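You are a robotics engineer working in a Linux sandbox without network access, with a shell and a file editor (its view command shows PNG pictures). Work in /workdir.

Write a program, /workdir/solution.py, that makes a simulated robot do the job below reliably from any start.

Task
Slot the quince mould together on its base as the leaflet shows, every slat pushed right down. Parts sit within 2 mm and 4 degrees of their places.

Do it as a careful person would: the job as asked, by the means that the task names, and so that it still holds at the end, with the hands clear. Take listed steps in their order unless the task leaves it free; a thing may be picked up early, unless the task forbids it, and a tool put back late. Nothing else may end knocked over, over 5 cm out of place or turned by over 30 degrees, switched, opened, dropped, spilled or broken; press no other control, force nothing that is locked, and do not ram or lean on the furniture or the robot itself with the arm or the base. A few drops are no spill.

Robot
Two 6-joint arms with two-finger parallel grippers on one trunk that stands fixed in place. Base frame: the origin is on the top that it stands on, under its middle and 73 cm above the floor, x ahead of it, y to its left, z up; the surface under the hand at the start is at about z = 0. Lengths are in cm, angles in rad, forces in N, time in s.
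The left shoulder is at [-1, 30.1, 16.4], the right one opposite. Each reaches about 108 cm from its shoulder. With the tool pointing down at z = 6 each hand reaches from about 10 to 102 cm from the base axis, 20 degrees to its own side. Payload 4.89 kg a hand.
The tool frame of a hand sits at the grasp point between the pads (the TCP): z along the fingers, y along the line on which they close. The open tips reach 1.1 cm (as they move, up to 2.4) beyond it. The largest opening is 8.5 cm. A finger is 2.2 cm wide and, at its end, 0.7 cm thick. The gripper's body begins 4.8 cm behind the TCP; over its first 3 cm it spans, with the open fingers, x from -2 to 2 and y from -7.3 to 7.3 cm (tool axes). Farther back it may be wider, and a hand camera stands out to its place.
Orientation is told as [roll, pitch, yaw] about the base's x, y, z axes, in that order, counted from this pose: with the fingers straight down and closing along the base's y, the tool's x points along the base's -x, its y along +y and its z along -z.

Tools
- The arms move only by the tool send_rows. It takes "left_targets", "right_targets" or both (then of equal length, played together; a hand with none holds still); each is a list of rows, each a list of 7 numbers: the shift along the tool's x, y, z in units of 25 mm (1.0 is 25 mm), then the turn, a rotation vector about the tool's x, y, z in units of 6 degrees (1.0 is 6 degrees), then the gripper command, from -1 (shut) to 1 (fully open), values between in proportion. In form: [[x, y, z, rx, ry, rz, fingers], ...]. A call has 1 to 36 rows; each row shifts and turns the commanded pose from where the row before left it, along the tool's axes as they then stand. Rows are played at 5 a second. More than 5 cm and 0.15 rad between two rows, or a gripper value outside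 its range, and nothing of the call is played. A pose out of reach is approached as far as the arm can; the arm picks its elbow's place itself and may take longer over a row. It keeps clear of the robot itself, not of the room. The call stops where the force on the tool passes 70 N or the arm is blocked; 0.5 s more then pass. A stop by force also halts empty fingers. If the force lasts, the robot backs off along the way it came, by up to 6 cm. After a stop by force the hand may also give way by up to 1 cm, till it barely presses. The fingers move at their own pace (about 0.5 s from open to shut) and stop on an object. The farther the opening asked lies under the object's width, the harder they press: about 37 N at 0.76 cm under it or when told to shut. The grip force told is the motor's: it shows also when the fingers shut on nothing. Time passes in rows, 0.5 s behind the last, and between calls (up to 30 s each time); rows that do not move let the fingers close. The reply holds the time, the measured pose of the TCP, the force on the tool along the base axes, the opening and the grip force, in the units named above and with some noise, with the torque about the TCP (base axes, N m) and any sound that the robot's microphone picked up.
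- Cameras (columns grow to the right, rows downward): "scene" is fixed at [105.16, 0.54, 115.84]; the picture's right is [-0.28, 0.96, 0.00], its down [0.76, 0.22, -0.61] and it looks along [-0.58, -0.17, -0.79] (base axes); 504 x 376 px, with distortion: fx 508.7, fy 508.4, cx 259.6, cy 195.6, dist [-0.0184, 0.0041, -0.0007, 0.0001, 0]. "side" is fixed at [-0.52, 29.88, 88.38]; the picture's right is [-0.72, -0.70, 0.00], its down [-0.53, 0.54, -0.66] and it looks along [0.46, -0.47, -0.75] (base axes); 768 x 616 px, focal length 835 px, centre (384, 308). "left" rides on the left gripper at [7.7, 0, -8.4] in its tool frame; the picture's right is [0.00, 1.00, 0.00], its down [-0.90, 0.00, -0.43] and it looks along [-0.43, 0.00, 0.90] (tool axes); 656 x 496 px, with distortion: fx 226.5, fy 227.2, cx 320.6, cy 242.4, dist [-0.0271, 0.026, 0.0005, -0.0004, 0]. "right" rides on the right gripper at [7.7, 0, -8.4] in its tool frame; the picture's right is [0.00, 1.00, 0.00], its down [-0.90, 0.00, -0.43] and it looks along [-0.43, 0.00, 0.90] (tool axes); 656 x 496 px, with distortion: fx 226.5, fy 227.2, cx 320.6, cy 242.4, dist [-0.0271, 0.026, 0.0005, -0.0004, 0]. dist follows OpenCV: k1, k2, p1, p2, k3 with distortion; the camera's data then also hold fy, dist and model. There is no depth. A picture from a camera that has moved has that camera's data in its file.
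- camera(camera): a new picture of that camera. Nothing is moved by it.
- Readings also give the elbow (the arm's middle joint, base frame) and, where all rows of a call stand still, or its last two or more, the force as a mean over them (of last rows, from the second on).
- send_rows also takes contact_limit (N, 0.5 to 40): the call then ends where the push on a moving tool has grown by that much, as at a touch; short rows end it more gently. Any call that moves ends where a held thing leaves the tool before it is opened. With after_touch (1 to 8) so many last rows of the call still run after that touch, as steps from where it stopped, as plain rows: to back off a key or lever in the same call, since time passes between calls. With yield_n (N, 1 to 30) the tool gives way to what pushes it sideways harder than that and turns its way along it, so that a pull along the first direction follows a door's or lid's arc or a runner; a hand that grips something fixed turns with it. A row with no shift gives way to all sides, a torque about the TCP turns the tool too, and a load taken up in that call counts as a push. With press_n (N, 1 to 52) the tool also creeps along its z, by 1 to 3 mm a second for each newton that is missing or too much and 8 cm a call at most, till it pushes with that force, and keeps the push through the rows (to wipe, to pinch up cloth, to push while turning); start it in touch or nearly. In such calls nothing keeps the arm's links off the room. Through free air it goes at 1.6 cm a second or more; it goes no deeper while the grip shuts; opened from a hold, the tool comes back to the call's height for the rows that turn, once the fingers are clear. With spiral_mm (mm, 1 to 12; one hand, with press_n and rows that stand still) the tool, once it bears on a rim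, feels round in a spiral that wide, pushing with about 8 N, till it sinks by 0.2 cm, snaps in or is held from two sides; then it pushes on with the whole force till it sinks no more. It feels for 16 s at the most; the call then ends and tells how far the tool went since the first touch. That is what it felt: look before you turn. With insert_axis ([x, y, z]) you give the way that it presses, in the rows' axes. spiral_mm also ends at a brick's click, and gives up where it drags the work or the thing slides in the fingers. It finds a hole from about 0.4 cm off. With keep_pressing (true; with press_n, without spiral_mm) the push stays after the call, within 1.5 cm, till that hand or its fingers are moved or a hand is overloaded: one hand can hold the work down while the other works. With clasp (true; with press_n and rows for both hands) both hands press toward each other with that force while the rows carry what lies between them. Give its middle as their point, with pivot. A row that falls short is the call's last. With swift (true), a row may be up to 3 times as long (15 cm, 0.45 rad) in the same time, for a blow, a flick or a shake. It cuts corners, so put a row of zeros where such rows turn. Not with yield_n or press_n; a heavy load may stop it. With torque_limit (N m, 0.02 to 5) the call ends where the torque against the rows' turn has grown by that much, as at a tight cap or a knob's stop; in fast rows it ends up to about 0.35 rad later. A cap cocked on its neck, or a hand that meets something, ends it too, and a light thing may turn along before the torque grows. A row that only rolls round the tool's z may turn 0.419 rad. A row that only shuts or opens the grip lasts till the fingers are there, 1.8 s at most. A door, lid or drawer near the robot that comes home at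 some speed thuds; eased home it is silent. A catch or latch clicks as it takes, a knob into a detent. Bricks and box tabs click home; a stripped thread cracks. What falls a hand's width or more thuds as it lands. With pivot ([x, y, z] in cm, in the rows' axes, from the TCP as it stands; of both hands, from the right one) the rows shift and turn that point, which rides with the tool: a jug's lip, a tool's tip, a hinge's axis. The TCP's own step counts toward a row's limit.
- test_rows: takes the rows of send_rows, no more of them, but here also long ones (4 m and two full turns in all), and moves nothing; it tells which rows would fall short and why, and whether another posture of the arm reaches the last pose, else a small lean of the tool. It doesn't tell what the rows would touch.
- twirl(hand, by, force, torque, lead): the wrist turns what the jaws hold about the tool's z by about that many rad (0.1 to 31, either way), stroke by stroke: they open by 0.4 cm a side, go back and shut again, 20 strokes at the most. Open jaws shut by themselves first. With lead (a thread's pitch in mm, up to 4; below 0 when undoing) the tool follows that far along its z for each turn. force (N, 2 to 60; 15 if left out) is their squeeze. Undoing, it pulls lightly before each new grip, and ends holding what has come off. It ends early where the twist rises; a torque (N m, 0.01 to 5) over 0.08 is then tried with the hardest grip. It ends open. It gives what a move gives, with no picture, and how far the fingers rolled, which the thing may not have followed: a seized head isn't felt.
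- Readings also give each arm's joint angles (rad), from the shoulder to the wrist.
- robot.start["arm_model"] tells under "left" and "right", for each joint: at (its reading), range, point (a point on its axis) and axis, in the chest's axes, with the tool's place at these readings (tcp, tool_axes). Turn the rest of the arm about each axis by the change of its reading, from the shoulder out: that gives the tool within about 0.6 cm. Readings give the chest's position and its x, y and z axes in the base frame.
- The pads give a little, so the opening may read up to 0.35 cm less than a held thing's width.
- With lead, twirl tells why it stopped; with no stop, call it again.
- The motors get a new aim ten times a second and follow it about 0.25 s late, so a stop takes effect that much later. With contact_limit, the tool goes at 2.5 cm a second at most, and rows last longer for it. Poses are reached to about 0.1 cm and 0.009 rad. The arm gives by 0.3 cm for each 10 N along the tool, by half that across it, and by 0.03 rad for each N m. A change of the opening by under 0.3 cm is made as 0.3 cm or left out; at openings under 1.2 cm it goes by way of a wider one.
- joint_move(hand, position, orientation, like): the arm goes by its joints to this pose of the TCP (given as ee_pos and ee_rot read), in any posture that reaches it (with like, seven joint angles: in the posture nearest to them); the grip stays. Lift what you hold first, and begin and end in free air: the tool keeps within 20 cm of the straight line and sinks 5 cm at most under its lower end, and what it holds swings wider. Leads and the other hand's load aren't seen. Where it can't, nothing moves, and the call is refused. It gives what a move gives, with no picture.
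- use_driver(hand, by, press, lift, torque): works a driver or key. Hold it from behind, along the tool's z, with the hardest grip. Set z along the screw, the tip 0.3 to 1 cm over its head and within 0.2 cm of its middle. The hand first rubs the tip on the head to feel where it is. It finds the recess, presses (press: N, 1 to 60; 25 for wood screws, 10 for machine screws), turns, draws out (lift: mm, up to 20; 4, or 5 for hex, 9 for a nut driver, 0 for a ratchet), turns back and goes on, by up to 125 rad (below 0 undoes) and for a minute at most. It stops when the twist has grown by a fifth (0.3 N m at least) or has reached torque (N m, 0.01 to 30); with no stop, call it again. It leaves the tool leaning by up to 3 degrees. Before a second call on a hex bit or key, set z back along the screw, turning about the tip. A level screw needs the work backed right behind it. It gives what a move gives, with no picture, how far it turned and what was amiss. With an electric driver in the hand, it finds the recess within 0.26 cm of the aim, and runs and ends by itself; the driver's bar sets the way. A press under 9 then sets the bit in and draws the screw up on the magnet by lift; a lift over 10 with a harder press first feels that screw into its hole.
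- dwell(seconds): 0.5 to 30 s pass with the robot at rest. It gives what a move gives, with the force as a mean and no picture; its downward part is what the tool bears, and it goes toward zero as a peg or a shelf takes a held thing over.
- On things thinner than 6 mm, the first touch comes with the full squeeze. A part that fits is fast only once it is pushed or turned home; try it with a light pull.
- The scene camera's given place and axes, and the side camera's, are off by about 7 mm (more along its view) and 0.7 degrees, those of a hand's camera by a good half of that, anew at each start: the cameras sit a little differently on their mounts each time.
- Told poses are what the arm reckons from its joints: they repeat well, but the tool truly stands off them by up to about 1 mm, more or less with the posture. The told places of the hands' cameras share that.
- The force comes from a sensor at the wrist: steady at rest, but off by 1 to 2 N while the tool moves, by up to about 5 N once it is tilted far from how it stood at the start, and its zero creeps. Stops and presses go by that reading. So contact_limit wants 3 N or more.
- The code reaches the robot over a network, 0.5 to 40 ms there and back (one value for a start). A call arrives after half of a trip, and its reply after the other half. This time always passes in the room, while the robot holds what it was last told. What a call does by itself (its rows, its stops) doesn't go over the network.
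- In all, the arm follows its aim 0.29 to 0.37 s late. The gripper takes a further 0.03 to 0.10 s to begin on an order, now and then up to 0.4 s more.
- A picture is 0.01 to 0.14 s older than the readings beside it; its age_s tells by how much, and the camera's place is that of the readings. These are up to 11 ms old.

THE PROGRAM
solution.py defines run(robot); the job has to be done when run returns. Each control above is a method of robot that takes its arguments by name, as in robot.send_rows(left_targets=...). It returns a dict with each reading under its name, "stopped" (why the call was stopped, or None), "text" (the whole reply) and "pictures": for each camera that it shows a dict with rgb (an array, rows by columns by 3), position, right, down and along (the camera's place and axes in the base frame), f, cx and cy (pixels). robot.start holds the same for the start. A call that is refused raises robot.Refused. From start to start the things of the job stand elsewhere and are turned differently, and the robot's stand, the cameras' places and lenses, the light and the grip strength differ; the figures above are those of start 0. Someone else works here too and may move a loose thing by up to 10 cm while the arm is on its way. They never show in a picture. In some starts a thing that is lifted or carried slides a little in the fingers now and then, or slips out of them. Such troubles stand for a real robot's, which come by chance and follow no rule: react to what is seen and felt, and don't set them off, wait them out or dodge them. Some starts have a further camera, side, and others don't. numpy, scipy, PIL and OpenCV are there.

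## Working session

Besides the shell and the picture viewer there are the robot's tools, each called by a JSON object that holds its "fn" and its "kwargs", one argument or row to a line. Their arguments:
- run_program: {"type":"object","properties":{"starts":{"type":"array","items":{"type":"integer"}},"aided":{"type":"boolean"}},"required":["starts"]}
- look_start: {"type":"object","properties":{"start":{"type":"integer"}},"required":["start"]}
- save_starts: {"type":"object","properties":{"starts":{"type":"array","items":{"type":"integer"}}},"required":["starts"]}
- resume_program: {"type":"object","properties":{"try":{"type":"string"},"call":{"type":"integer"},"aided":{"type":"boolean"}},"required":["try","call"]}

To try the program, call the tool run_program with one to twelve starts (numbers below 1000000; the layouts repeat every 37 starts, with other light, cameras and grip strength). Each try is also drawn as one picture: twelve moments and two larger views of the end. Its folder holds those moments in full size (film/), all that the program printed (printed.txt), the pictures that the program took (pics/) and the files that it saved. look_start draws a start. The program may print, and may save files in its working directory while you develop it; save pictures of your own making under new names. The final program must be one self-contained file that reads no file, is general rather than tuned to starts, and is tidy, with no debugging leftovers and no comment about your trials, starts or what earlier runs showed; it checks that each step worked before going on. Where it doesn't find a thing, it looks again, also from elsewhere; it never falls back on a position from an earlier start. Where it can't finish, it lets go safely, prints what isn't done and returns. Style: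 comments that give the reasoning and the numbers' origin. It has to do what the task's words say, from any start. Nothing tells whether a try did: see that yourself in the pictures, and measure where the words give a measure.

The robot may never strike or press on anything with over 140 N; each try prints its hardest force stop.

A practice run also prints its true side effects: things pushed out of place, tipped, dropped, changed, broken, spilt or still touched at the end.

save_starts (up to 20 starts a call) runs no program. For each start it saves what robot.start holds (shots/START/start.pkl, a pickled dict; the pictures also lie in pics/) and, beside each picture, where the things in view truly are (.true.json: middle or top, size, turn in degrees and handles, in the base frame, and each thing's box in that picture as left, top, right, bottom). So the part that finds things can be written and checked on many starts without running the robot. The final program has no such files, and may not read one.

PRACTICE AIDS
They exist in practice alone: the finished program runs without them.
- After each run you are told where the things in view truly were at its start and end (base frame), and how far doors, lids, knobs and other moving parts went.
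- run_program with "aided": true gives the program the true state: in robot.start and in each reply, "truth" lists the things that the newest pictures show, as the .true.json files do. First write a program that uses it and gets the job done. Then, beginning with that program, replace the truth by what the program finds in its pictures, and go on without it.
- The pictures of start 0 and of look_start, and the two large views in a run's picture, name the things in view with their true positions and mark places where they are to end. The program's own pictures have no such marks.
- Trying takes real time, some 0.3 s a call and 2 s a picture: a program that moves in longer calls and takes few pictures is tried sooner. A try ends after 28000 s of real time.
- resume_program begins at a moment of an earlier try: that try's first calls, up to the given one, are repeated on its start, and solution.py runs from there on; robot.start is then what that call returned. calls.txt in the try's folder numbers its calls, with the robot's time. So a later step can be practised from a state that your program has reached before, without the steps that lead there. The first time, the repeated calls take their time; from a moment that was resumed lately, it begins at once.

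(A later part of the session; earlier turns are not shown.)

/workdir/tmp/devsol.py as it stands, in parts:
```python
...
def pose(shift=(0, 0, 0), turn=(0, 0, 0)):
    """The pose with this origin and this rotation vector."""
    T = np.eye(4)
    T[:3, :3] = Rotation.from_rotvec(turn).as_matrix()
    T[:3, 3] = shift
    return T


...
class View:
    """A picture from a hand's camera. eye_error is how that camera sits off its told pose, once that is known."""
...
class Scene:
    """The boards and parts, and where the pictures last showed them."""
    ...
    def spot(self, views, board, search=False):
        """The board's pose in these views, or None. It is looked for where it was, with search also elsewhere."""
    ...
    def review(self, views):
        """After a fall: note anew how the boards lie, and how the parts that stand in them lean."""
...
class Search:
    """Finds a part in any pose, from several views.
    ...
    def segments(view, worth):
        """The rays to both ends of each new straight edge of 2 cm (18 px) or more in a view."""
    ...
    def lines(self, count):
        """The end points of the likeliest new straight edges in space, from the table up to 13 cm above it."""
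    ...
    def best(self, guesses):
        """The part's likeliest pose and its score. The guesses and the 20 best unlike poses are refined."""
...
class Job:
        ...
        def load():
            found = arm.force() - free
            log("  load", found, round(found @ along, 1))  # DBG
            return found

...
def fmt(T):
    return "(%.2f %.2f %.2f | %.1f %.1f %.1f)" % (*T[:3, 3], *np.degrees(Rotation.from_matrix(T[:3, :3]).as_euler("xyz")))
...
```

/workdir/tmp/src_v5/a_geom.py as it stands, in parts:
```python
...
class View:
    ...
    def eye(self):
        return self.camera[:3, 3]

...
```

```bash
cd /workdir && sed -n 1,330p src/e_task.py
```

```text
# ------------------------------------------------------------------ the job
class Job:
    """The steps of the job. Only one arm is over the boards at a time, but for when a part changes hands."""

    def __init__(self, robot):
        self.left, self.right = self.arms = Arm(robot, "left"), Arm(robot, "right")
        self.scene = Scene()
        self.base = self.scene.base
        self.inspected = True  # nothing has happened to the mould since it was last looked over
        self.setbacks = 0
        self.chance = np.random.default_rng(0)

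    def other(self, arm):
        return self.right if arm is self.left else self.left

    def free_arms(self, y):
        """The arms that hold nothing, the one on this side first. The base lies near y = -10."""
        return [arm for arm in self.arms[::1 if y > -10 else -1] if arm.held is None]

    def obstacles(self, without=None):
        table = box((-50, 150), (-100, 100), (-10, 0))
        return self.scene.boxes(without) + [table, self.left.foot, self.right.foot]

    def look(self, arm):
        """A picture, with a check on the held part. Light changes its score by up to 30 %; a slide halves it."""
        view = arm.look()
        part = arm.held
        if part is not None:
            score, part.grasp = InHand(view, part).near(view.hand @ part.grasp)
            part.sure &= score > 0.7 * part.score
            log(" grasp", view.no, fmt(part.grasp), round(score, 2), "w", arm.read("grip_width"))  # DBG
            view.boxes.append(part.box(view.hand @ part.grasp))
        return view

    # -------------------------------------------------------------- finding the boards
    def survey(self, arm, board):
        """Look for the board from high up, from several places.

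        The search begins where the board was last seen, or else before the robot for the base and on the
        arm's own side for a holder. The hand stays between the arms' feet and the leaflet.
        """
        x, y = (30, 0) if board is self.base else (30, 22 * arm.sign)
        if board.pose is not None:
            x, y = board.pose[:2, 3]
        for dx, dy, yaw in ((0, 0, 0), (-5, 10, 0.5), (-5, -10, -0.5), (4, 20, 0), (4, -20, 0), (-9, 0, 0)):
            goal = at(np.clip(x, 28, 34) + dx, y + dy * arm.sign, SURVEY_Z, yaw * arm.sign)
            if arm.reaches(arm.route(goal, SURVEY_Z)):
                arm.travel(goal, SURVEY_Z)
                if self.scene.spot([self.look(arm)], board, search=True) is not None:
                    return
        raise Setback(f"the {board.name} was not found")

    def calibrate(self, arm):
        """Find how the hand's camera truly sits, from four views of the base that have to agree.

        The camera's error turns with the hand and the base does not, so the views are turned widely.
        """
        self.other(arm).park()
        self.survey(arm, self.base)
        seen = []
        for yaw, dy in ((-1.3, 0), (0, 5), (0, -5), (1.3, 0)):
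            arm.travel(at(*self.base.pose[:2, 3], CARRY_Z, yaw) @ at(3, dy))
            view = arm.look()
            T = self.scene.spot([view], self.base, search=True)
            if T is None:
                raise Setback("the base was lost from sight")
            T = fit([view], self.scene.board_model(self.base), T, [1, 1, 1, 0.1, 0.1, 0.1], (1.5, 1.5)).pose
            seen.append((view, inv(view.camera) @ T))

        def miss(x):
            # x is the camera's error (six numbers), then the base's shift and turn. Each term is taken over what
            # it may be off: 0.2 mm and 1.5 mrad for a view, 4 mm and 10 mrad for the mount, 0.2 mm for the height.
            to_base, error = inv(self.base.pose @ at(*x[6:])), pose(x[:3], x[3:6])
            each = [twist(to_base @ view.told @ error @ T) / np.repeat([0.02, 0.0015], 3) for view, T in seen]
            return np.r_[np.concatenate(each), x[:3] / 0.4, x[3:6] / 0.01, x[8] / 0.02]

        found = least_squares(miss, np.zeros(10), x_scale="jac")
        log("calib", arm.side, found.x, np.abs(found.fun).max())  # DBG
        if np.abs(found.fun).max() > 5:
            raise Setback("the views of the base disagree")
        arm.eye_error = pose(found.x[:3], found.x[3:6])
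        self.base.pose = levelled(self.base.pose @ at(*found.x[6:]), BASE_TOP)
        self.scene.spot_leaflet([view for view, _ in seen])

    # -------------------------------------------------------------- taking a part from its holder
    def choose_hold(self, part):
        """An arm and a grasp that reach the part. Close to an arm's foot, the hand has to lean outward."""
        T = facing(part.holder.pose @ part.slot)
        for arm in self.free_arms(part.holder.pose[1, 3]):
            self.other(arm).park()
            for lean in (0, 0.15, 0.3):
                grasp = pitched(-lean) @ part.hold
                if arm.reaches(arm.route(T @ inv(grasp), CARRY_Z)):
                    return arm, grasp
        raise Setback(f"no arm reaches the {part.name}")

    def take(self, part):
        """Take a part from its slot, with a look just before going down and another before closing."""
        holder = part.holder
        arm, grasp = self.choose_hold(part)

        def slot():
            return facing(holder.pose @ part.slot)

        # From 5 up the tips are clear of all parts. Opened by 2, the fingers go between the neighbours.
        above = at(z=5) @ slot() @ inv(grasp)
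        arm.travel(above, opening=part.thickness + 2)
        if self.scene.spot([arm.look()], holder) is None:
            self.survey(arm, holder)
            raise Setback(f"the {holder.name} has moved")
        goal = slot() @ inv(grasp)
        if norm(goal[:2, 3] - above[:2, 3]) > 1:
            raise Setback(f"the {holder.name} has moved")
        arm.go(at(z=3.5) @ goal)
        arm.go(goal, step=0.25, contact_limit=6)

        view = arm.look()
        self.scene.spot([view], holder)
        found = self.scene.stands_at([view], part, slot())
        log(" part", view.no, fmt(inv(slot()) @ found.pose), round(found.share, 2), found.count)  # DBG
        if found.share < 0.3:
            part.lose(slot())
            raise Setback(f"the {part.name} is not in its slot")
        # Closing stands the part upright in the middle of the fingers.
        grasp = inv(view.hand) @ slot()
        grasp[1, 3] = 0
        self.close_on(arm, part, Hold(grasp, part.thickness, 0, True, 0))
        view = arm.look(free=False)
        part.score, part.grasp = InHand(view, part).near(view.hand @ grasp)
        log(" grasp", view.no, fmt(part.grasp), round(part.score, 2), "w", arm.read("grip_width"))  # DBG
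        part.sure = True
        arm.go(at(z=1.6) @ arm.aim, step=0.4)  # slowly out of the slot, which is 1.0 deep

    def close_on(self, arm, part, hold):
        """The pads give a little, so the opening may read up to 0.35 less than the width between them."""
        before = arm.opening
        if not -0.35 < arm.set_fingers(0) - hold.width < 0.25:
            log("  missed", arm.read("grip_width"), hold.width)  # DBG
            arm.set_fingers(before)
            if part.where != "hand":
                part.lose(arm.aim)
            raise Setback(f"the fingers missed the {part.name}")
        arm.held, part.where = part, "hand"
        part.grasp, part.width, part.ready = hold.grasp, hold.width, hold.ready
        part.sure, part.misses = False, 0

    # -------------------------------------------------------------- setting a part in
    def feel_grasp(self, arm, part, seat):
        """Find out how a part that may have slid sits in the fingers.

        The hand's camera sees it edge on, and tells its depth and slope badly. So it is pressed on something
        flat, where 2 N turn it level: a rail on the base between its groove and the flowers, a slat aslant
        across the rails, where it meets no notch. The picture then has to tell only its place along its length.
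        """
        if part.is_rail:
            flat = seat @ at(0, 1.3, GROOVE_DEPTH)
        else:
            flat = aslant(at(*self.base.pose[:2, 3], seat[2, 3] + part.height, yaw_of(seat)), 0.5)
        goal = flat @ inv(part.grasp)
        arm.travel(at(z=4) @ goal)
        if arm.move(at(z=-1.5) @ goal, step=0.3, contact_limit=9):
            raise Setback(f"the {part.name} met nothing below it")
        view = arm.look(free=False)
        hand = InHand(view, part)  # DBG
        level = levelled(view.hand @ part.grasp, flat[2, 3])
        log("FEEL", part.name, view.no, "was", fmt(part.grasp), "level", fmt(inv(view.hand) @ level), arm.read("wrist_force"))  # DBG
        part.score, part.grasp = InHand(view, part).along(level)
        hand.along(level); log("  felt", fmt(part.grasp), round(part.score, 2), [(float(round(G[0, 3], 2)), float(round(s, 2))) for s, G in hand.all])  # DBG
        part.sure = True

    @staticmethod
    def missed(part, how):
        """The setback of a part that did not go in. Its grasp is felt anew before the next try."""
        part.sure, part.misses = False, part.misses + 1
        return Setback(f"the {part.name} {how}")

    def line_up(self, arm, part, offset, point, tolerance):
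        """Bring the held part to offset from its seat, and this point of it to within tolerance.

        Each picture shows both the part and the base, so the camera's own error drops out. The arm
        lands at random within 0.5 mm of its aim, so it backs off and lands anew till it is close enough.
        """
        for yaw in (0, np.pi):
            first = facing(self.base.pose @ part.place, yaw)
            if arm.reaches(arm.route(first @ inv(part.grasp), CARRY_Z)):
                break
        else:
            raise Setback(f"the {arm.side} arm does not reach the place of the {part.name}")

        def seat():
            return facing(self.base.pose @ part.place, yaw_of(first))

        def approach(goal):
            arm.travel(at(z=max(3, CARRY_Z - goal[2, 3])) @ goal)

        approach(seat() @ offset @ inv(part.grasp))
        for _ in range(14):
            view = self.look(arm)
            seen = self.scene.spot([view], self.base)
            if seen is None:
                self.survey(arm, self.base)
                raise Setback("the base has moved")
            if not part.sure:
                self.feel_grasp(arm, part, seat())
                approach(seat() @ offset @ inv(part.grasp))
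                continue
            # The base's height is taken as seen, since the arm's own may be off by 1 mm.
            target = at(z=np.clip(seen[2, 3] - BASE_TOP, -0.1, 0.1)) @ seat() @ offset
            goal = target @ inv(part.grasp)
            error = apply(inv(target) @ view.hand @ part.grasp, point) - point
            turn = twist(inv(goal) @ view.hand)[3:]
            log(" err", error, turn)  # DBG
            if np.abs(turn).max() < 0.007:  # The wrist does no better, so it is left as it is.
                if (np.abs(error) < tolerance).all():
                    return
                goal[:3, :3] = arm.aim[:3, :3]
                goal[:3, 3] = view.hand[:3, 3] - target[:3, :3] @ error
            if norm(error[:2]) > 1.5:
                approach(goal)
            else:
                arm.go(at(0.4, 0.4, 0.8) @ goal, goal, rest=1)
        raise Setback(f"the {part.name} could not be lined up")

    @staticmethod
    def height_over_seat(arm, part):
        return (arm.measured() @ part.grasp)[2, 3] - BASE_TOP - MOULD_HEIGHT

    def set_rail(self, arm, part):
        """Put a rail into its groove, which has 1.2 mm of play and no lead-in.

        So the rail's near corner goes in first and slides to the groove's end. The rest follows like a blade
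        of scissors, guided by the groove's sides. The slope holds the far end 1.0 higher than that corner.
        """
        slope, inset = 0.045, 0.3
        corner = pose((-part.length / 2, 0, -part.height))
        hover = corner @ pose((inset, DITHER[part.misses], GROOVE_DEPTH + 0.4), (0, -slope, 0)) @ inv(corner)
        self.line_up(arm, part, hover, corner[:3, 3], (0.1, 0.025, 0.1))
        free = arm.force()
        along = (arm.aim @ part.grasp)[:3, 0] * (1, 1, 0)

        def load():
            found = arm.force() - free
            log("  load", found, round(found @ along, 1))  # DBG
            return found

        # The corner goes 0.4 deep. A rail's end gives 1 mm for each 1.4 N, so one that lies on the rim shows well.
        arm.go(at(z=-0.8) @ arm.aim, step=0.2)
        if load()[2] > 1.8:
            raise self.missed(part, "met the groove's rim")
        for shift in (inset + 2 * PLAY, 0.15, 0.15, 0.15):
            arm.go(pose(-shift * along) @ arm.aim, step=0.2)
            if load() @ along > 1.2:
                break
        pivot = part.grasp @ corner
        arm.go(at(z=-0.05) @ arm.aim @ pivot @ pitched(slope) @ inv(pivot), step=0.12)
        if load()[2] > 2.5:
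            raise self.missed(part, "met the groove's rim with its far end")
        arm.move(pose(PLAY * along - (0, 0, GROOVE_DEPTH)) @ arm.aim, step=0.15, contact_limit=7)
        log("  down", round(self.height_over_seat(arm, part), 2))  # DBG
        if self.height_over_seat(arm, part) > GROOVE_DEPTH / 2:
            raise self.missed(part, "did not go down")
        # Easing off by PLAY only takes the push out of the arm, so the rail stays at the groove's near end.
        self.scene.shift_rail(part, -PLAY * np.sign(along @ self.base.pose[:3, 0]))

    def set_slat(self, arm, part):
        """Lower a slat from 0.9 over the rails. The notches' bevels take up 2 mm.

        Once past the bevels it may bind, as it is held off its middle. It is pushed home after it is let go.
        """
        self.line_up(arm, part, at(z=part.height + 0.9), np.array([0, 0, -part.height]), (0.08, 0.06, 0.2))
        arm.move(at(z=-part.height - 1.3) @ arm.aim, step=0.3, contact_limit=9)
        log("  down", round(self.height_over_seat(arm, part), 2))  # DBG
        if self.height_over_seat(arm, part) > MOULD_HEIGHT - NOTCH_DEPTH - BEVEL / 2:
            self.inspected = False
            raise self.missed(part, "did not enter the notches")

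    @staticmethod
    def let_go(arm, part):
        """Leave a part in the mould. The fingers open no more than its cells allow."""
        arm.held, part.where, part.lean = None, "base", np.eye(4)
        arm.set_fingers(part.thickness + 1.2)
        arm.go(at(z=BASE_TOP + MOULD_HEIGHT + TIP + 2.5 - arm.aim[2, 3]) @ arm.aim, step=1.5, rest=1)

    def push_home(self, arm, part):
        """Press a part's middle with the shut fingertips, harder if need be. True if it is then flush.

        The tips are set aslant, so that both bear on the part and the seam between them does not lie along it.
        """
        top = aslant(facing(self.base.pose @ part.place, yaw_of(arm.aim)), np.pi / 4) @ at(z=TIP)
        arm.travel(at(z=2.5) @ top, 0, opening=0)
        for force in (12, 30):
            # The arm gives 1 cm for 33 N. When stopped it eases off, so a flush part reads about 0.1 proud.
            arm.move(at(z=-0.2 - force / 33) @ top, step=0.1, contact_limit=force)
            proud = arm.measured()[2, 3] - top[2, 3]
            log("  pushed", force, round(proud, 2), arm.read("wrist_force"))  # DBG
            if proud < 0.2:
                break
        arm.go(at(z=2.5) @ top, step=1.5, rest=1)
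        return -0.15 < proud < 0.25

    def seated(self, views, part, tolerance=SEATED):
        """Whether the pictures show the part upright in its place, both ends down."""
        seat = self.base.pose @ part.place
        found = self.scene.stands_at(views, part, seat)
        log("SEATED?", part.name, [v.no for v in views], np.abs(apply(inv(seat) @ found.pose, [0, 0, 0])), round(found.share, 2), found.count)  # DBG
        return found.share > 0.4 and part.within(found.pose, seat, tolerance)

    def set_in(self, arm, part):
        """Put the held part in its place, and check it there: a rail by sight, a slat by touch."""
        self.other(arm).park()
        (self.set_rail if part.is_rail else self.set_slat)(arm, part)
        self.let_go(arm, part)
        view = arm.look()
        self.scene.spot([view], self.base)
        if not (self.seated([view], part) if part.is_rail else self.push_home(arm, part)):
            part.lose(self.base.pose @ part.place)
            raise Setback(f"the {part.name} is not in its place")

    # -------------------------------------------------------------- after a fall
    def views_round(self, centre):
        """A free arm, and its pictures of a spot from six sides, with the fingers opened out of the way."""
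        for arm in self.free_arms(centre[1]):
            self.other(arm).park()
            views = []
            for dx, dy, yaw in ((-7, -10, 0), (6, -5, 1.4), (-3, -3, 0.7), (-3, 3, -0.7), (6, 5, -1.4), (-7, 10, 0)):
                for back in (0, 5, -5):
                    goal = at(centre[0] + dx - back, centre[1] + dy, SEARCH_Z, yaw) @ at(-MOUNT[0, 3])
                    free = clearance(goal[None], whole_hand(MAX_OPENING), self.obstacles())[0] > 1
```

```bash
cd /workdir && sed -n 330,600p src/e_task.py; cat src/z_debug.py; cat build.py; cat tmp/eq.py
```

```text
                    free = clearance(goal[None], whole_hand(MAX_OPENING), self.obstacles())[0] > 1
                    if free and arm.reaches(arm.route(goal, SEARCH_Z)):
                        arm.travel(goal, SEARCH_Z, opening=MAX_OPENING)
                        views.append(arm.look())
                        break
            if len(views) >= 4:
                return arm, views
        return None, []

    def find(self, part):
        """Look for a loose part where it was lost, then round the boards and farther out.

        A part in plain sight scores about 0.1, and stray edges score up to 0.04. A dark part that is half
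        hidden scores no better than these, so such a pose is taken only if no place has a better one.
        """
        scene = self.scene
        centres = [part.near] + [b.pose[:2, 3] + (dx, 0) for dx in (0, -12) for b in (part.holder, self.base)]
        centres += [scene.rail_holder.pose[:2, 3] + (0, 16), scene.slat_holder.pose[:2, 3] - (0, 16)]
        best, best_score, part.seen = None, 0.02, None
        for _ in range(len(centres) + 2):
            if not centres:
                break
            centre = centres.pop(0)
            _, views = self.views_round(centre)
            if not views:
                continue
            state(self, part, views)  # DBG
            scene.review(views)
            homes = self.base.pose @ part.place, part.holder.pose @ part.slot
            T, score = Search(scene, views, part).best([home @ at(z=z) for home in homes for z in (0, 0.5)])
            log("FOUND", part.name, [v.no for v in views], fmt(T @ at(z=-part.height / 2)), round(score, 3))  # DBG
            if score > best_score:
                best, best_score = T, score
                if norm(T[:2, 3] - centre) > 11:  # Outside the ring of views it is seen too roughly to grasp.
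                    centres.insert(0, T[:2, 3])
                    continue
            if best_score > 0.045:
                break
        if best is None:
            raise Trouble(f"the {part.name} was not found")
        part.seen, part.near = best, best[:2, 3]
        return best

    def by_cost(self, options, cost):
        """The cheapest first. A little chance in the order keeps a failed way from being tried for ever."""
        return sorted(options, key=lambda option: cost(option) + self.chance.uniform(0, 0.1 * self.setbacks))

    def pick_up(self, part, T):
        """Take the part as it lies at T. False if there is no room for the fingers."""
        def cost(option):
            # A hand on the part's edges reaches the meeting unturned if the top edge points to the other arm.
            arm, hold, Q, _ = option
            hand = Q @ inv(hold.grasp)
            return hold.cost + 0.7 * (hold.roll == arm.sign) + 0.15 * abs(yaw_of(hand)) - 0.005 * arm.sign * hand[1, 3]

        arms = self.free_arms(0)
        options = [(arm, *way) for way in free_holds(part, T, self.obstacles(without=part)) for arm in arms
                   if way[0].ready or len(arms) == 2]
        for arm, hold, Q, opening in self.by_cost(options, cost)[:20]:
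            self.other(arm).park()
            goal = Q @ inv(hold.grasp)
            if arm.reaches(arm.route(goal @ at(z=4), SEARCH_Z) + [goal]):
                log("PICK", arm.side, "roll", hold.roll, fmt(inv(hold.grasp)), "at", fmt(goal), opening, round(cost((arm, hold, Q, 0)), 2))  # DBG
                arm.travel(goal @ at(z=4), SEARCH_Z, opening=opening)
                arm.look()
                arm.go(goal @ at(z=3), goal, step=0.2, contact_limit=6)
                self.close_on(arm, part, hold)
                arm.go(goal @ at(z=3), step=0.4)
                return True
        return False

    def drag(self, part, T):
        """Slide the part clear of its neighbours. The pads grip wood better than wood does, so 4 N will do."""
        for _, hand, shift in self.by_cost(drags(part, T, self.obstacles(without=part)), lambda way: way[0])[:10]:
            for arm in self.free_arms(hand[1, 3]):
                self.other(arm).park()
                if arm.reaches(arm.route(hand, SEARCH_Z) + [pose(shift) @ hand]):
                    log("DRAG", arm.side, fmt(hand), shift)  # DBG
                    arm.travel(at(z=2) @ hand, SEARCH_Z, opening=0)
                    arm.look()
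                    arm.move(at(z=0.4) @ hand, step=0.2, contact_limit=4)
                    if arm.bear_down(4, 2.5):
                        arm.move(pose(shift) @ arm.aim, step=0.4, contact_limit=12)
                    arm.go(at(z=5) @ arm.aim, step=1)
                    part.lose(pose(shift) @ T)
                    return
        raise Trouble(f"the {part.name} lies where no hand can get at it")

    def retrieve(self, part):
        """Find a loose part, and leave it, push it home, pick it up or make room for that, as it lies."""
        T, seat = self.find(part), self.base.pose @ part.place
        if part.within(T, seat, SEATED):
            part.where = "base"
            return
        if part is not self.scene.todo()[0] and part.within(T, part.holder.pose @ part.slot, LEANING):
            part.where = "holder"
            return
        self.inspected = False
        locked = part.is_rail and self.scene.rails_locked()
        if locked or (not part.is_rail and part.within(T, seat, PROUD)):
            arm = self.free_arms(T[1, 3])[0]
            self.other(arm).park()
            if self.push_home(arm, part):
                part.where = "base"
                return
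        if locked:
            raise Trouble(f"the {part.name} does not go down")
        if self.pick_up(part, T):
            return
        busy = [arm for arm in self.arms if arm.held is not None]
        if busy:  # It takes both hands to turn a part upright.
            self.put_down(busy[0])
            self.pick_up(part, T)
        else:
            self.drag(part, T)

    def hand_over(self, giver, part):
        """Pass the part to the other hand, which takes it a quarter turn nearer to upright."""
        taker = self.other(giver)
        taker.park()
        for _, T, hold, Q in self.by_cost(meetings(part, giver.sign), lambda way: way[0])[:20]:
            # The part is turned only once it is high above the base, clear of the leaflet.
            offer, goal = T @ inv(part.grasp), Q @ inv(hold.grasp)
            above = pose(offer[:3, 3] - giver.aim[:3, 3]) @ giver.aim
            way = giver.route(above, SEARCH_Z) + [offer]
            if not giver.reaches(way):
                continue
            giver.go(*way, rest=1)
            if not taker.reaches(taker.route(goal @ at(z=9), 0) + [goal]):
                continue
            log("MEET", giver.side, fmt(offer), "taker roll", hold.roll, fmt(inv(hold.grasp)), fmt(goal))  # DBG
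            taker.travel(goal @ at(z=9), 0, opening=hold.width + 3)
            giver.look()
            giver.go(offer)
            taker.look()
            taker.go(goal, step=0.3, contact_limit=6)
            self.close_on(taker, part, hold)
            giver.held = None
            giver.set_fingers(giver.read("grip_width") + 2)
            giver.go(giver.aim @ at(z=9), step=1.5)
            giver.park()
            return
        raise Trouble(f"the {part.name} could not be passed to the other hand")

    def straighten(self, arm, rail):
        """Stand a rail that leans in its groove upright, by closing the fingers on it. True if it then is."""
        goal = facing(self.base.pose @ rail.place) @ inv(rail.hold)
        arm.travel(at(z=5) @ goal, opening=rail.thickness + 3)
        arm.look()
        arm.go(at(z=3.5) @ goal)
        arm.go(goal, step=0.25, contact_limit=6)
        arm.set_fingers(0)
        log("STRAIGHTEN", rail.name, arm.read("grip_width"), arm.read("wrist_force"))  # DBG
        self.let_go(arm, rail)
        return self.seated([arm.look()], rail)

    def inspect(self):
        """Look the mould over: at the end, and after anything that may have knocked a rail aslant."""
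        placed = [part for part, _ in self.scene.standing_on(self.base)]
        if placed:
            arm, views = self.views_round(self.base.pose[:2, 3])
            if not views or self.scene.spot(views, self.base, search=True) is None:
                raise Setback("the base was lost from sight")
            for part in [part for part in placed if not self.seated(views, part)]:
                leans = part.is_rail and not self.scene.rails_locked() and self.seated(views, part, LEANING)
                if not (leans and self.straighten(arm, part)):
                    part.lose(self.base.pose @ part.place)
        self.inspected = True

    def put_down(self, arm):
        """Lower a held part till it touches, let go of it and draw back.

        It goes back into its slot if it is held upright, else to where it was found.
        """
        part = arm.held
        self.other(arm).park()
        if part is not None:
            if part.ready:
                goal = facing(part.holder.pose @ part.slot) @ inv(part.grasp)
            else:
                goal = facing(levelled(part.seen, TIP)) @ at(-part.grasp[0, 3])
            arm.travel(at(z=SEARCH_Z - goal[2, 3]) @ goal)
            arm.look()
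            arm.move(at(z=-0.2) @ goal, step=0.3, contact_limit=5)
            arm.held = None
            part.lose(arm.aim)
            part.seen = arm.aim @ part.grasp
            arm.set_fingers(part.width + 1.5)
            arm.move(arm.aim @ at(z=6), step=1)
        arm.park()

    # -------------------------------------------------------------- the whole job
    def step(self):
        """Do the next thing that is due. False once all is done."""
        for arm, holder in ((self.right, self.scene.slat_holder), (self.left, self.scene.rail_holder)):
            if arm.eye_error is None:
                self.calibrate(arm)
            if holder.pose is None:
                self.survey(arm, holder)
        todo = self.scene.todo()
        loose = [part for part in todo if part.where == "loose"]
        holding = {arm.held: arm for arm in self.arms if arm.held is not None}
        # The leaflet leaves the order of the rails free; a slat waits till all before it are in.
        due = [part for part in todo if part in holding and (part is todo[0] or part.is_rail)]
        if any(not part.ready for part in holding):
            part, arm = holding.popitem()
            self.hand_over(arm, part)
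        elif loose and len(holding) < 2:
            self.retrieve(loose[-1])  # The last to have been handled lies on top.
        elif not self.inspected and len(holding) < 2:
            self.inspect()
        elif not todo:
            for arm in self.arms:
                arm.park()
            return False
        elif due and due[0].misses < len(DITHER):
            self.set_in(holding[due[0]], due[0])
            self.inspected &= len(todo) > 1
        elif due or len(holding) == 2:  # to take it anew, or to free a hand
            self.put_down(holding[(due or list(holding))[0]])
        else:
            self.take(todo[0])
        return True

    def back_out(self):
        """Draw the hands back along their fingers, an empty one first in case it is round a held part."""
        for arm in sorted(self.arms, key=lambda arm: arm.held is not None):
            if not arm.parked:
                with suppress(Setback):
                    arm.move(arm.aim @ at(z=6), step=1)

    def run(self):
        """The job takes 16 steps if all goes well, and a fall adds about five."""
        for arm in self.arms:
            with suppress(Setback):  # A hand may start over the leaflet, so it leaves well above that.
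                arm.travel(arm.rest, SURVEY_Z + 8, opening=0)
        for _ in range(80):
            try:
                if not self.step():
                    return
            except Setback as setback:
                log("SETBACK", repr(setback))  # DBG
                self.setbacks += 1
                self.back_out()
                if self.setbacks > 20:
                    raise
        raise Trouble("too many tries")


def run(robot):
    job = Job(robot)
    try:
        job.run()
    except (Trouble, Setback, robot.Refused) as trouble:
        for arm in job.arms:
            with suppress(Setback, robot.Refused):
                job.put_down(arm)
        missing = ", ".join(part.name for part in job.scene.todo())
        print(f"Not done: {trouble}.", f"Not in place: {missing}." if missing else "The mould is unchecked.")
    finally:  # DBG
        dump()  # DBG

import pickle, random
np.set_printoptions(precision=3, suppress=True, linewidth=200)
SHOTS = []
LOG = []
STATES = []
def log(*a): LOG.append(" ".join(str(x) for x in a))
def fmt(T):
    return "(%.2f %.2f %.2f | %.1f %.1f %.1f)" % (*T[:3, 3], *np.degrees(Rotation.from_matrix(T[:3, :3]).as_euler("xyz")))
def shot(arm, picture):
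    p = {k: v for k, v in picture.items() if k != "rgb"}
    p["png"] = cv2.imencode(".png", picture["rgb"])[1]
    SHOTS.append((arm.side, p, arm.eye_error, float(arm.read("grip_width")), arm.reply["clock"]))
    return len(SHOTS) - 1
def state(job, part, views):
    sc = job.scene
    STATES.append(dict(boards=[b.pose for b in sc.boards], where=[p.where for p in sc.parts], seen=[p.seen for p in sc.parts], lean=[p.lean for p in sc.parts], shot=views[0].no, n=len(views), part=sc.parts.index(part)))
def dump():
    pickle.dump(SHOTS, open("shots.pkl", "wb")); pickle.dump(STATES, open("states.pkl", "wb")); open("log.txt", "w").write("\n".join(LOG) + "\n")
def note(arm):
    for k, v in arm.reply.items():
        if k not in ("truth", "pictures", "text", "stopped", "clock") and not k.startswith(("left_", "right_", "chest", "stopped", "head")) and "joints allow" not in k:
            log("NOTE", arm.reply["clock"], k[:60], str(v)[:110])
    if arm.reply["stopped"] and "as was asked" not in arm.reply["stopped"]: log("STOP", arm.reply["clock"], arm.reply["stopped"][:110])
def truth(arm, reply):
    if "truth" in reply:
        t = reply["truth"]; t = t["things"] if isinstance(t, dict) else t
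        log("T", len(SHOTS), arm.reply["clock"], "hand", fmt(arm.measured()), [(q["name"], q["centre"], q.get("yaw"), q.get("tilt")) for q in t if "spinner" not in q["name"]])

# practice only: MOVES(rng) gives the numbers of the steps before which a board seems to have moved (my belief is shifted)
MOVES = None
_step = Job.step
def step(self):
    if MOVES is not None:
        if not hasattr(self, "n"):
            self.n = 0; self.rng = random.Random(str(self.left.robot.start["left_ee_pos"]) + SEED); self.plan = MOVES(self.rng)
        if self.n in self.plan and self.left.eye_error is not None:
            todo = [p for p in self.scene.parts if p.where != "base"]
            board = self.base if not todo or todo[0].where == "hand" else todo[0].holder
            a, d = self.rng.uniform(0, 7), self.rng.uniform(1, 10)
            board.pose = at(d * np.cos(a), d * np.sin(a)) @ board.pose @ at(yaw=self.rng.uniform(-0.3, 0.3))
            log("DELIBERATE MOVE", board.name, round(d, 1), round(a, 1))
        self.n += 1
    return _step(self)
Job.step = step

# deliberate drops, for practice only: DROPS(rng) gives the numbers of the carries on which the fingers open
DROPS = None
ROWS = (4, 11)
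_run = run
def run(robot):
    if DROPS is None: return _run(robot)
    rng = random.Random(str(robot.start["left_ee_pos"]) + str(robot.start["right_ee_pos"]) + SEED)
    plan = DROPS(rng); count = [0]; armed = [False]
    real = robot.send_rows
    class R:
        def __getattr__(self, k): return getattr(robot, k)
        def send_rows(self, **kw):
            key = [k for k in kw if k.endswith("_targets")][0]; rows = kw[key]
            if not armed[0]: return real(**kw)
            armed[0] = False
            n = min(rng.randint(*ROWS), len(rows) + 1)
            log("DELIBERATE DROP at row", n, "of", len(rows))
            if n > len(rows): rows = rows + [[0] * 6 + [-1]] * 3; n += 2
            real(**{key: rows[:n - 1] + [r[:6] + [-0.55] for r in (rows + [[0] * 7] * 3)[n - 1:n + 2]]})
            r = dict(real(**{key: [[0] * 6 + [-1]] * 2})); r["stopped"] = "deliberate"
            return r
    travel = Arm.travel
    def hooked(self, goal, z=CARRY_Z, **how):
        import sys
        if self.held is not None and sys._getframe(1).f_code.co_name == "approach" and self.held not in carried:
            carried.append(self.held)
            armed[0] = len(carried) - 1 in plan
        return travel(self, goal, z, **how)
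    carried = []
    Arm.travel = hooked
    _run(R())
import sys,glob,re
final=len(sys.argv)>1 and sys.argv[1]=='final'
s=''.join(open(f).read() for f in sorted(glob.glob('/workdir/src/[a-z]_*.py')) if not(final and 'z_debug' in f))
if final: s=''.join(l for l in s.splitlines(True) if not l.rstrip().endswith('# DBG'))
else: open('/workdir/tmp/devsol.py','w').write(s)
if len(sys.argv)>1 and sys.argv[1]=='drop': s+='\nDROPS = lambda rng: %s\nSEED = %r\n'%(sys.argv[2],sys.argv[3] if len(sys.argv)>3 else '')
if len(sys.argv)>4 and sys.argv[1]=='drop': s+='ROWS = %s\n'%sys.argv[4]
if len(sys.argv)>1 and sys.argv[1]=='move': s+='\nMOVES = lambda rng: %s\nSEED = %r\n'%(sys.argv[2],sys.argv[3] if len(sys.argv)>3 else '')
compile(s,'solution.py','exec'); open('/workdir/solution.py','w').write(s)
import sys,glob,types,pickle,numpy as np,cv2
def load(d):
    s=''.join(open(f).read() for f in sorted(glob.glob(d+'/[a-z]_*.py'))); m=types.ModuleType('m'); exec(compile(s,d,'exec'),m.__dict__); return m
out=[]
for d in ('/workdir/tmp/src_v5','/workdir/src'):
    D=load(d); run='/workdir/runs/032_start55'; S=[]
    for side,p,E,w,t in pickle.load(open(run+'/shots.pkl','rb')):
        p=dict(p); p['rgb']=cv2.imdecode(p.pop('png'),1); v=D.View(p,E,w); v.no=0; S.append(v)
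    st=pickle.load(open(run+'/states.pkl','rb'))[1]; sc=D.Scene()
    for b,T in zip(sc.boards,st['boards']): b.pose=T
    for p,w in zip(sc.parts,st['where']): p.where=w
    views=S[st['shot']:st['shot']+st['n']]; sc.review(views); part=sc.parts[st['part']]
    T,s=D.Search(sc,views,part).best([part.holder.pose@part.slot])
    fh=D.free_holds(part,T,sc.boxes(without=part))
    o=np.r_[T.ravel(),s,len(fh),sum(h.cost for h,_,_ in fh),np.concatenate([q.outline()[1].sum((0,1))+len(q.outline()[0]) for q in sc.parts]),np.abs(part.outline()[1]).sum(0).ravel(),D.Scene().spot([S[0]],D.Scene().base,search=True) is None]
    s2=D.Scene(); o=np.r_[o,s2.spot([S[0]],s2.base,search=True).ravel()]
    out.append(o)
print(np.abs(out[0]-out[1]).max(), out[1][16:19])
```

```bash
cd /workdir && python3 build.py && python3 build.py final && ls runs/034_start79 runs/034_start79/pics | head -60; cat runs/034_start79/pics/099_left.json | head -60; tail -5 runs/034_start79/calls.txt; cat runs/034_start79/printed.txt | tail; cat dbg.py
```

```text
runs/034_start79:
calls.txt
film
film.png
pics
printed.txt
solution.py

runs/034_start79/pics:
000_left.json
000_left.png
000_right.json
000_right.png
000_scene.json
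000_scene.png
000_side.json
000_side.png
006_right.json
006_right.png
009_right.json
009_right.png
011_right.json
011_right.png
014_right.json
014_right.png
016_right.json
016_right.png
020_right.json
020_right.png
025_left.json
025_left.png
027_left.json
027_left.png
030_left.json
030_left.png
032_left.json
032_left.png
035_left.json
035_left.png
038_left.json
038_left.png
042_left.json
042_left.png
046_left.json
046_left.png
048_left.json
048_left.png
058_left.json
058_left.png
061_left.json
061_left.png
065_left.json
065_left.png
068_left.json
068_left.png
072_left.json
072_left.png
075_left.json
075_left.png
079_left.json
{"position": [25.61, -5.51, 25.41], "right": [0.0031, 1.0, -0.002], "down": [0.9018, -0.002, 0.4321], "along": [0.4321, -0.0031, -0.9018], "f": 226.5, "cx": 320.6, "cy": 242.4, "fy": 227.2, "dist": [-0.0271, 0.026, 0.0005, -0.0004, 0], "model": "radial", "age_s": 0.135}93 156.0 s send_rows
94 156.1 s camera
95 156.1 s test_rows
96 159.3 s send_rows
97 159.3 s camera
import sys, pickle, numpy as np, cv2
sys.path.insert(0,'/workdir/src')
np.set_printoptions(precision=3,suppress=True,linewidth=200)
def overlay(view,edges,boxes=(),sc=2,margin=0.1,im=None,col=(255,0,0)):
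    if im is None: im=cv2.resize(view.rgb.astype(np.uint8),None,fx=sc,fy=sc,interpolation=cv2.INTER_CUBIC)
    uv=view.project(edges[:,:3]); s=view.sees(edges[:,:3],boxes,margin)
    for p,k in zip(uv,s):
        cv2.circle(im,(int(round((p[0]+.5)*sc-.5)),int(round((p[1]+.5)*sc-.5))),1 if sc>1 else 0,col if k else (0,0,255),-1)
    return im
def save(fn,im): cv2.imwrite(fn,np.ascontiguousarray(im[...,::-1]))
sys.path.insert(0,'/workdir/tmp')
def shots(run):
    import devsol
    out=[]
    for side,p,E,w,t in pickle.load(open(f'/workdir/runs/{run}/shots.pkl','rb')):
        p=dict(p); p['rgb']=cv2.imdecode(p.pop('png'),1); v=devsol.View(p,E,w); v.side=side; v.t=t; v.no=len(out); v.pic=p; v.E=E; v.w=w; out.append(v)
    return out
def sheet(fn,ims,cols=2,sc=1):
    ims=[np.asarray(i).astype(np.uint8) for i in ims]
    while len(ims)%cols: ims.append(ims[0]*0)
    M=np.vstack([np.hstack(ims[k:k+cols]) for k in range(0,len(ims),cols)])
    save(fn,cv2.resize(M,None,fx=sc,fy=sc,interpolation=cv2.INTER_AREA if sc<1 else cv2.INTER_CUBIC))
if __name__=='__main__':
    ims=[]
    for a in sys.argv[3:]:
        r,k=a.split(':'); S=shots(r); ims+=[S[int(i)].rgb for i in k.split(',')]
    sheet('/workdir/tmp/a.png',ims,int(sys.argv[1]),float(sys.argv[2]))
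```

```bash
cd /workdir && ls runs/034_start79/pics | grep png | tr '\n' ' '; tail -28 runs/034_start79/calls.txt; cat runs/034_start79/printed.txt; ls runs/034_start74
```

```text
000_left.png 000_right.png 000_scene.png 000_side.png 006_right.png 009_right.png 011_right.png 014_right.png 016_right.png 020_right.png 025_left.png 027_left.png 030_left.png 032_left.png 035_left.png 038_left.png 042_left.png 046_left.png 048_left.png 058_left.png 061_left.png 065_left.png 068_left.png 072_left.png 075_left.png 079_left.png 099_left.png 102_left.png 106_left.png 109_left.png 113_left.png 116_left.png 70 128.7 s send_rows
71 130.1 s send_rows
72 131.5 s send_rows
73 132.9 s send_rows
74 134.3 s send_rows
75 135.8 s send_rows
76 137.2 s send_rows
77 138.6 s send_rows
78 140.6 s send_rows
79 142.2 s send_rows
80 142.3 s test_rows
81 144.7 s send_rows
82 144.7 s camera
83 144.8 s test_rows
84 148.0 s send_rows
85 148.0 s camera
86 148.0 s test_rows
87 150.3 s send_rows
88 150.3 s camera
89 150.3 s test_rows
90 153.6 s send_rows
91 153.6 s camera
92 153.6 s test_rows
93 156.0 s send_rows
94 156.1 s camera
95 156.1 s test_rows
96 159.3 s send_rows
97 159.3 s camera
calls.txt
film
film.png
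log.txt
pics
printed.txt
shots.pkl
solution.py
states.pkl
```

```bash
cd /workdir && cat > tmp/r79.py <<'E'
import sys,json,cv2,numpy as np,resource,time
sys.path.insert(0,'/workdir/tmp'); import devsol as D
run='/workdir/runs/034_start79/pics/'
def V(n):
    p=json.load(open(run+n+'.json')); p['rgb']=cv2.imread(run+n+'.png')[...,::-1]; v=D.View(p,np.eye(4),8.5); v.no=n; return v
views=[V('%03d_left'%k) for k in (99,102,106,109,113,116)]
sc=D.Scene()
for b,n in ((sc.base,'025_left'),(sc.rail_holder,'038_left'),(sc.slat_holder,'020_right')):
    v=V(n); v.calibrated=False; print(b.name, sc.spot([v],b,search=True) is not None)
part=sc.rails[0]; part.where='loose'
t=time.time(); sc.review(views); print('review',time.time()-t, resource.getrusage(0).ru_maxrss/1e3)
s=D.Search(sc,views,part); print('init',time.time()-t, resource.getrusage(0).ru_maxrss/1e3)
print([len(s.segments(v,w)) for v,w in zip(views,s.worth)])
L=s.lines(100); print('lines',len(L),time.time()-t, resource.getrusage(0).ru_maxrss/1e3)
T,score=s.best([sc.base.pose@part.place]); print(D.fmt(T),score,time.time()-t, resource.getrusage(0).ru_maxrss/1e3)
E
python3 tmp/r79.py; free -m
```

```text
base True
rail holder True
slat holder True
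review 3.8858771324157715 147.172
init 6.284013509750366 427.24
[113, 134, 139, 118, 105, 122]
lines 100 7.290655136108398 491.472
(32.96 4.25 0.14 | -88.4 0.1 179.3) 0.08032894694822484 33.26886558532715 570.3
               total        used        free      shared  buff/cache   available
Mem:            3984         340        3541          13         338        3643
Swap:              0           0           0
```

```bash
cd /workdir && cat /sys/fs/cgroup/memory.events 2>/dev/null; cat /sys/fs/cgroup/memory.peak 2>/dev/null; cat /sys/fs/cgroup/memory.max 2>/dev/null; ls -l --time-style=full-iso runs/034_start*/solution.py runs/034_start*/calls.txt | awk '{print $7,$9}' | sort
```

```text
00:00:00.000000000 runs/034_start73/calls.txt
00:00:00.000000000 runs/034_start74/calls.txt
00:00:00.000000000 runs/034_start75/calls.txt
00:00:00.000000000 runs/034_start76/calls.txt
00:00:00.000000000 runs/034_start77/calls.txt
00:00:00.000000000 runs/034_start78/calls.txt
00:00:00.000000000 runs/034_start79/calls.txt
00:00:00.000000000 runs/034_start80/calls.txt
00:00:00.000000000 runs/034_start81/calls.txt
00:00:00.000000000 runs/034_start82/calls.txt
00:00:00.000000000 runs/034_start83/calls.txt
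00:00:00.000000000 runs/034_start84/calls.txt
23:57:49.857190992 runs/034_start74/solution.py
23:57:50.249362789 runs/034_start77/solution.py
23:57:50.979938336 runs/034_start83/solution.py
23:57:51.302166376 runs/034_start79/solution.py
23:58:04.614988273 runs/034_start82/solution.py
23:58:05.013298649 runs/034_start84/solution.py
23:58:06.395609447 runs/034_start80/solution.py
23:58:06.662012071 runs/034_start78/solution.py
23:58:21.173733096 runs/034_start75/solution.py
23:58:21.461666539 runs/034_start76/solution.py
23:58:22.366176385 runs/034_start81/solution.py
23:58:23.045987564 runs/034_start73/solution.py
```

```bash
cd /workdir && for s in 74 75 77; do echo "== $s"; grep -E "SETBACK|FOUND|PICK|DRAG|STOP|NOTE|DELIB" runs/034_start$s/log.txt | cut -c1-170 | head -26; done
```

```text
== 74
DELIBERATE DROP at row 7 of 16
STOP 140.9 deliberate
SETBACK Setback('the second side rail slipped out of the fingers')
FOUND second side rail [31, 32, 33, 34, 35, 36] (37.13 14.36 2.68 | -90.7 -1.7 -49.2) 0.176
FOUND second side rail [37, 38, 39, 40, 41, 42] (37.14 14.36 2.69 | -92.3 -1.8 -49.3) 0.221
PICK right roll 1 (6.20 -1.46 -2.60 | 90.0 0.0 0.0) at (41.20 9.74 4.34 | -2.3 -1.8 -49.3) 7.0 1.85
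DELIBERATE DROP at row 6 of 13
STOP 383.8 deliberate
SETBACK Setback('the first thin slat slipped out of the fingers')
FOUND first thin slat [65, 66, 67, 68, 69, 70] (33.10 -24.68 0.23 | 91.3 0.9 -178.8) 0.122
DRAG right (33.09 -24.67 2.93 | 0.0 0.0 1.2) [-6.998 -0.146  0.   ]
FOUND first thin slat [72, 73, 74, 75, 76, 77] (36.74 -11.19 2.90 | -83.4 -0.2 91.8) 0.038
FOUND first thin slat [78, 79, 80, 81, 82, 83] (34.46 -6.24 4.67 | 172.0 0.2 91.6) 0.043
FOUND first thin slat [84, 85, 86, 87, 88, 89] (31.08 -24.67 0.21 | 88.3 -0.2 -178.9) 0.103
FOUND first thin slat [90, 91, 92, 93, 94, 95] (38.29 -12.45 5.84 | -141.6 5.3 -86.1) 0.05
DRAG right (31.08 -24.68 2.91 | 0.0 0.0 1.1) [-4.999 -0.095  0.   ]
FOUND first thin slat [97, 98, 99, 100, 101, 102] (32.65 -11.85 4.49 | 144.8 -0.1 90.7) 0.055
FOUND first thin slat [103, 104, 105, 106, 107, 108] (34.24 -5.80 4.62 | 171.8 -0.4 90.4) 0.054
DRAG right (31.36 -11.87 8.73 | 0.0 0.0 0.7) [ 0.092 -6.999  0.   ]
FOUND first thin slat [110, 111, 112, 113, 114, 115] (34.27 -11.64 4.62 | 171.5 -0.1 90.6) 0.06
== 75
DELIBERATE DROP at row 7 of 16
STOP 136.7 deliberate
SETBACK Setback('the second side rail slipped out of the fingers')
FOUND second side rail [29, 30, 31, 32, 33, 34] (37.71 10.88 2.84 | -91.5 -2.4 -41.4) 0.188
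PICK right roll 1 (-6.20 -1.46 -2.60 | 90.0 0.0 0.0) at (33.05 15.05 4.04 | -1.5 -2.4 -41.4) 7.0 1.85
DELIBERATE DROP at row 5 of 13
STOP 308.8 deliberate
SETBACK Setback('the first thin slat slipped out of the fingers')
FOUND first thin slat [53, 54, 55, 56, 57, 58] (34.84 -9.93 4.73 | -172.5 0.3 97.8) 0.029
FOUND first thin slat [59, 60, 61, 62, 63, 64] (32.81 -29.39 3.67 | 35.5 0.3 -168.9) 0.109
DRAG right (32.55 -28.11 7.90 | 0.0 0.0 11.1) [-6.869 -1.346  0.   ]
FOUND first thin slat [66, 67, 68, 69, 70, 71] (32.90 -37.41 3.04 | -1.3 0.5 14.9) 0.054
DRAG right (32.91 -37.35 7.69 | 0.0 0.0 14.9) [-0.643  2.416  0.   ]
FOUND first thin slat [73, 74, 75, 76, 77, 78] (31.02 -30.19 2.02 | 90.5 -0.1 -164.9) 0.114
PICK right roll 1 (3.60 -2.08 -2.25 | 90.0 0.0 0.0) at (34.49 -29.24 4.09 | -0.5 0.1 15.1) 6.3 2.0
SETBACK Setback('the fingers missed the first thin slat')
FOUND first thin slat [80, 81, 82, 83, 84, 85] (31.16 -30.78 1.98 | 87.3 -0.5 -165.5) 0.088
DRAG left (31.16 -30.79 4.68 | 0.0 0.0 -75.5) [-4.84  -1.255  0.   ]
NOTE 656.8 left hand out of reach, approached as far as the arm can row 3 (row 3: the arm would meet the other arm; short by 0.8 cm and 0.0 rad)
SETBACK Setback('the left arm was held up')
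NOTE 657.8 left hand out of reach, approached as far as the arm can row 1 (row 1: the arm would meet the other arm; short by 0.9 cm and 0.0 rad)
NOTE 658.9 left hand out of reach, approached as far as the arm can row 1 (row 1: the arm would meet the other arm; short by 3.6 cm and 0.0 rad)
SETBACK Setback('the left arm was held up')
NOTE 659.9 left hand out of reach, approached as far as the arm can row 1 (row 1: the arm would meet the other arm; short by 0.9 cm and 0.0 rad)
NOTE 660.9 left hand out of reach, approached as far as the arm can row 1 (row 1: the arm would meet the other arm; short by 3.6 cm and 0.0 rad)
SETBACK Setback('the left arm was held up')
== 77
DELIBERATE DROP at row 6 of 11
STOP 185.1 deliberate
SETBACK Setback('the first thin slat slipped out of the fingers')
FOUND first thin slat [37, 38, 39, 40, 41, 42] (35.25 -25.35 2.51 | 76.2 -0.0 -174.5) 0.143
DRAG right (35.26 -25.42 5.20 | 0.0 0.0 5.5) [-4.977 -0.478  0.   ]
FOUND first thin slat [44, 45, 46, 47, 48, 49] (32.24 -25.71 2.46 | 83.2 3.3 -172.9) 0.147
DRAG right (32.23 -25.75 5.16 | 0.0 0.0 7.1) [-4.962 -0.614  0.   ]
FOUND first thin slat [51, 52, 53, 54, 55, 56] (29.43 -25.99 2.20 | -108.9 -10.8 7.1) 0.167
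DRAG right (29.37 -25.90 4.88 | 0.0 0.0 7.1) [-2.481 -0.309  0.   ]
FOUND first thin slat [58, 59, 60, 61, 62, 63] (28.23 -25.94 1.39 | -123.7 -1.1 4.5) 0.134
DRAG right (28.21 -25.77 4.04 | 0.0 0.0 4.5) [-2.492 -0.194  0.   ]
FOUND first thin slat [65, 66, 67, 68, 69, 70] (27.17 -26.18 1.23 | 125.0 0.2 -172.4) 0.146
DRAG right (27.14 -26.01 3.87 | 0.0 0.0 7.6) [-2.478 -0.33   0.   ]
FOUND first thin slat [72, 73, 74, 75, 76, 77] (26.28 -26.44 1.15 | -121.7 0.1 9.9) 0.143
```

```bash
cd /workdir && for d in runs/*/; do if [ -f $d/states.pkl ]; then n=$(grep -c ^FOUND $d/log.txt); t=$(grep -c '^T ' $d/log.txt); [ $n -gt 0 ] && echo -n "$(basename $d):$n/$t "; fi; done; echo; grep '^T 72' runs/034_start74/log.txt | cut -c1-900; ls tmp/*.py; cat tmp/f1.py
```

```text
014_start0:32/270 014_start11:1/74 014_start5:1/79 014_start6:2/109 021_start0:7/112 021_start1:2/93 021_start2:1/84 021_start3:1/81 021_start4:1/81 021_start6:5/111 021_start7:1/82 021_start8:2/105 024_start40:5/0 024_start46:1/0 025_start43:2/97 030_start11:1/80 030_start12:1/87 030_start13:2/60 030_start14:4/117 030_start15:1/78 030_start16:1/75 030_start17:2/90 030_start18:3/93 030_start19:2/89 030_start20:5/113 031_start13:1/80 031_start14:1/87 031_start21:1/92 031_start22:2/92 031_start23:1/77 031_start24:1/91 031_start25:1/86 031_start26:2/105 032_start50:1/0 032_start55:2/0 032_start56:1/0 033_start61:1/0 034_start73:2/100 034_start74:10/116 034_start75:6/87 034_start76:28/278 034_start77:6/78 034_start78:2/93 034_start80:2/97 034_start81:3/98 034_start82:2/126 034_start83:2/91 034_start84:2/92 
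T 72 456.2 hand (26.72 -32.46 16.74 | 0.0 -0.3 0.0) [('mould base', [34.9, -9.0, 1.3], -88.0, 0), ('side rail', [40.5, -8.8, 4.5], -88.0, 0), ('middle rail', [34.8, -8.9, 4.5], -88.0, 0), ('side rail', [28.8, -9.1, 4.5], -88.0, 13), ('end slat', [34.3, -29.6, 3.1], 0.0, 0), ('thin slat', [31.1, -24.8, 0.3], 1.0, 90), ('thin slat', [34.4, -39.2, 3.1], 0.0, 0), ('end slat', [34.4, -44.0, 3.1], 0.0, 0), ('slat holder', [34.4, -36.8, 0.9], -90.0, 0), ('mould leaflet', [55.5, -10.0, 13.3], -90.0, 0)]
tmp/b_scene_grid.py
tmp/b_scene_half.py
tmp/c1.py
tmp/chk.py
tmp/devsol.py
tmp/eq.py
tmp/exp_reach.py
tmp/f1.py
tmp/f2.py
tmp/f3.py
tmp/f4.py
tmp/g1.py
tmp/g10.py
tmp/g2.py
tmp/g3.py
tmp/g4.py
tmp/g5.py
tmp/g6.py
tmp/g7.py
tmp/g8.py
tmp/g9.py
tmp/p1.py
tmp/r1.py
tmp/r79.py
tmp/s1.py
tmp/s2.py
tmp/sp.py
tmp/sub.py
tmp/t1.py
tmp/t2.py
tmp/t3.py
tmp/t4.py
tmp/t5.py
tmp/t6.py
tmp/t7.py
tmp/t8.py
tmp/tab.py
import sys,re,time,ast; sys.path.insert(0,'/workdir'); sys.path.insert(0,'/workdir/tmp')
from dbg import *
import devsol as D
from devsol import *
def load(run,j=0):
    S=shots(run); st=pickle.load(open(f'runs/{run}/states.pkl','rb'))[j]
    sc=Scene()
    for b,T in zip(sc.boards,st['boards']): b.pose=T
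    for p,w in zip(sc.parts,st['where']): p.where=w
    views=S[st['shot']:st['shot']+st.get('n',5)]
    for b in sc.boards:
        if b.pose is None:
            for v in views:
                if sc.spot([v],b,True) is not None: break
    sc.boards=[b for b in sc.boards if b.pose is not None]; sc.review(views)
    T=[l for l in open(f'runs/{run}/log.txt') if l.startswith('T ') and int(l.split()[1])==views[-1].no]
    tr=ast.literal_eval(T[-1][T[-1].index('['):]) if T else []
    return sc,views,sc.parts[st['part']],tr
def centre(part,T): return (T@at(z=-part.height/2))[:3,3]
def desc(part,T):
    return '%s yaw %.0f tilt %.0f'%(centre(part,T).round(2),np.degrees(wrap(yaw_of(T),np.pi)),np.degrees(np.arccos(T[2,2])))
def truth_of(sc,part,tr):
    kind=' '.join(part.name.split()[-2:]); known=[b[0][:3,3] for b in sc.boxes(without=part)]
    c=[q for q in tr if q[0]==kind]
    return max(c,key=lambda q:min(norm(k-q[1]) for k in known)) if c else None
def one(run):
    cv2.setNumThreads(1)
    sc,views,part,tr=load(run); t=time.time()
    s=Search(sc,views,part); T,score=s.best([B@Q@at(z=h) for B,Q in ((sc.base.pose,part.place),(part.holder.pose,part.slot)) for h in (0,0.5)]); c=centre(part,T); q=truth_of(sc,part,tr)
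    P,Q=s.all; far=[x for p,x in zip(P,Q) if norm(centre(part,p)-c)>0.5 or p[:3,2]@T[:3,2]<0.9]
    ok=q and norm(c-q[1])<0.35 and abs(np.degrees(np.arccos(T[2,2]))-q[3])<6
    v=views[2]
    return ('ok  ' if ok else 'BAD ')+f"{run} {len(views)}v {desc(part,T)} score {score:.3f} next {max(far+[-1]):.3f} hits {len(Q)-len(far)} {q[1:]} {time.time()-t:.0f}s {[l[8:12]+' '+str([round(float(x)) for x in l.split()[2:]]) for l in D.LOG if 'leaflet' in l][-1:]} {[(round(z[1][0]-9.6,1),z[1][1]) for z in tr if 'leaf' in z[0]]}", overlay(v,moved(s.model(v,T),T),sc=1)[:330]
if __name__=='__main__':
    import multiprocessing as mp
    R=mp.Pool(2).map(one,sys.argv[1:],1)
    for l,_ in R: print(l)
    sheet('tmp/a.png',[r[1] for r in R],3,0.8)
```

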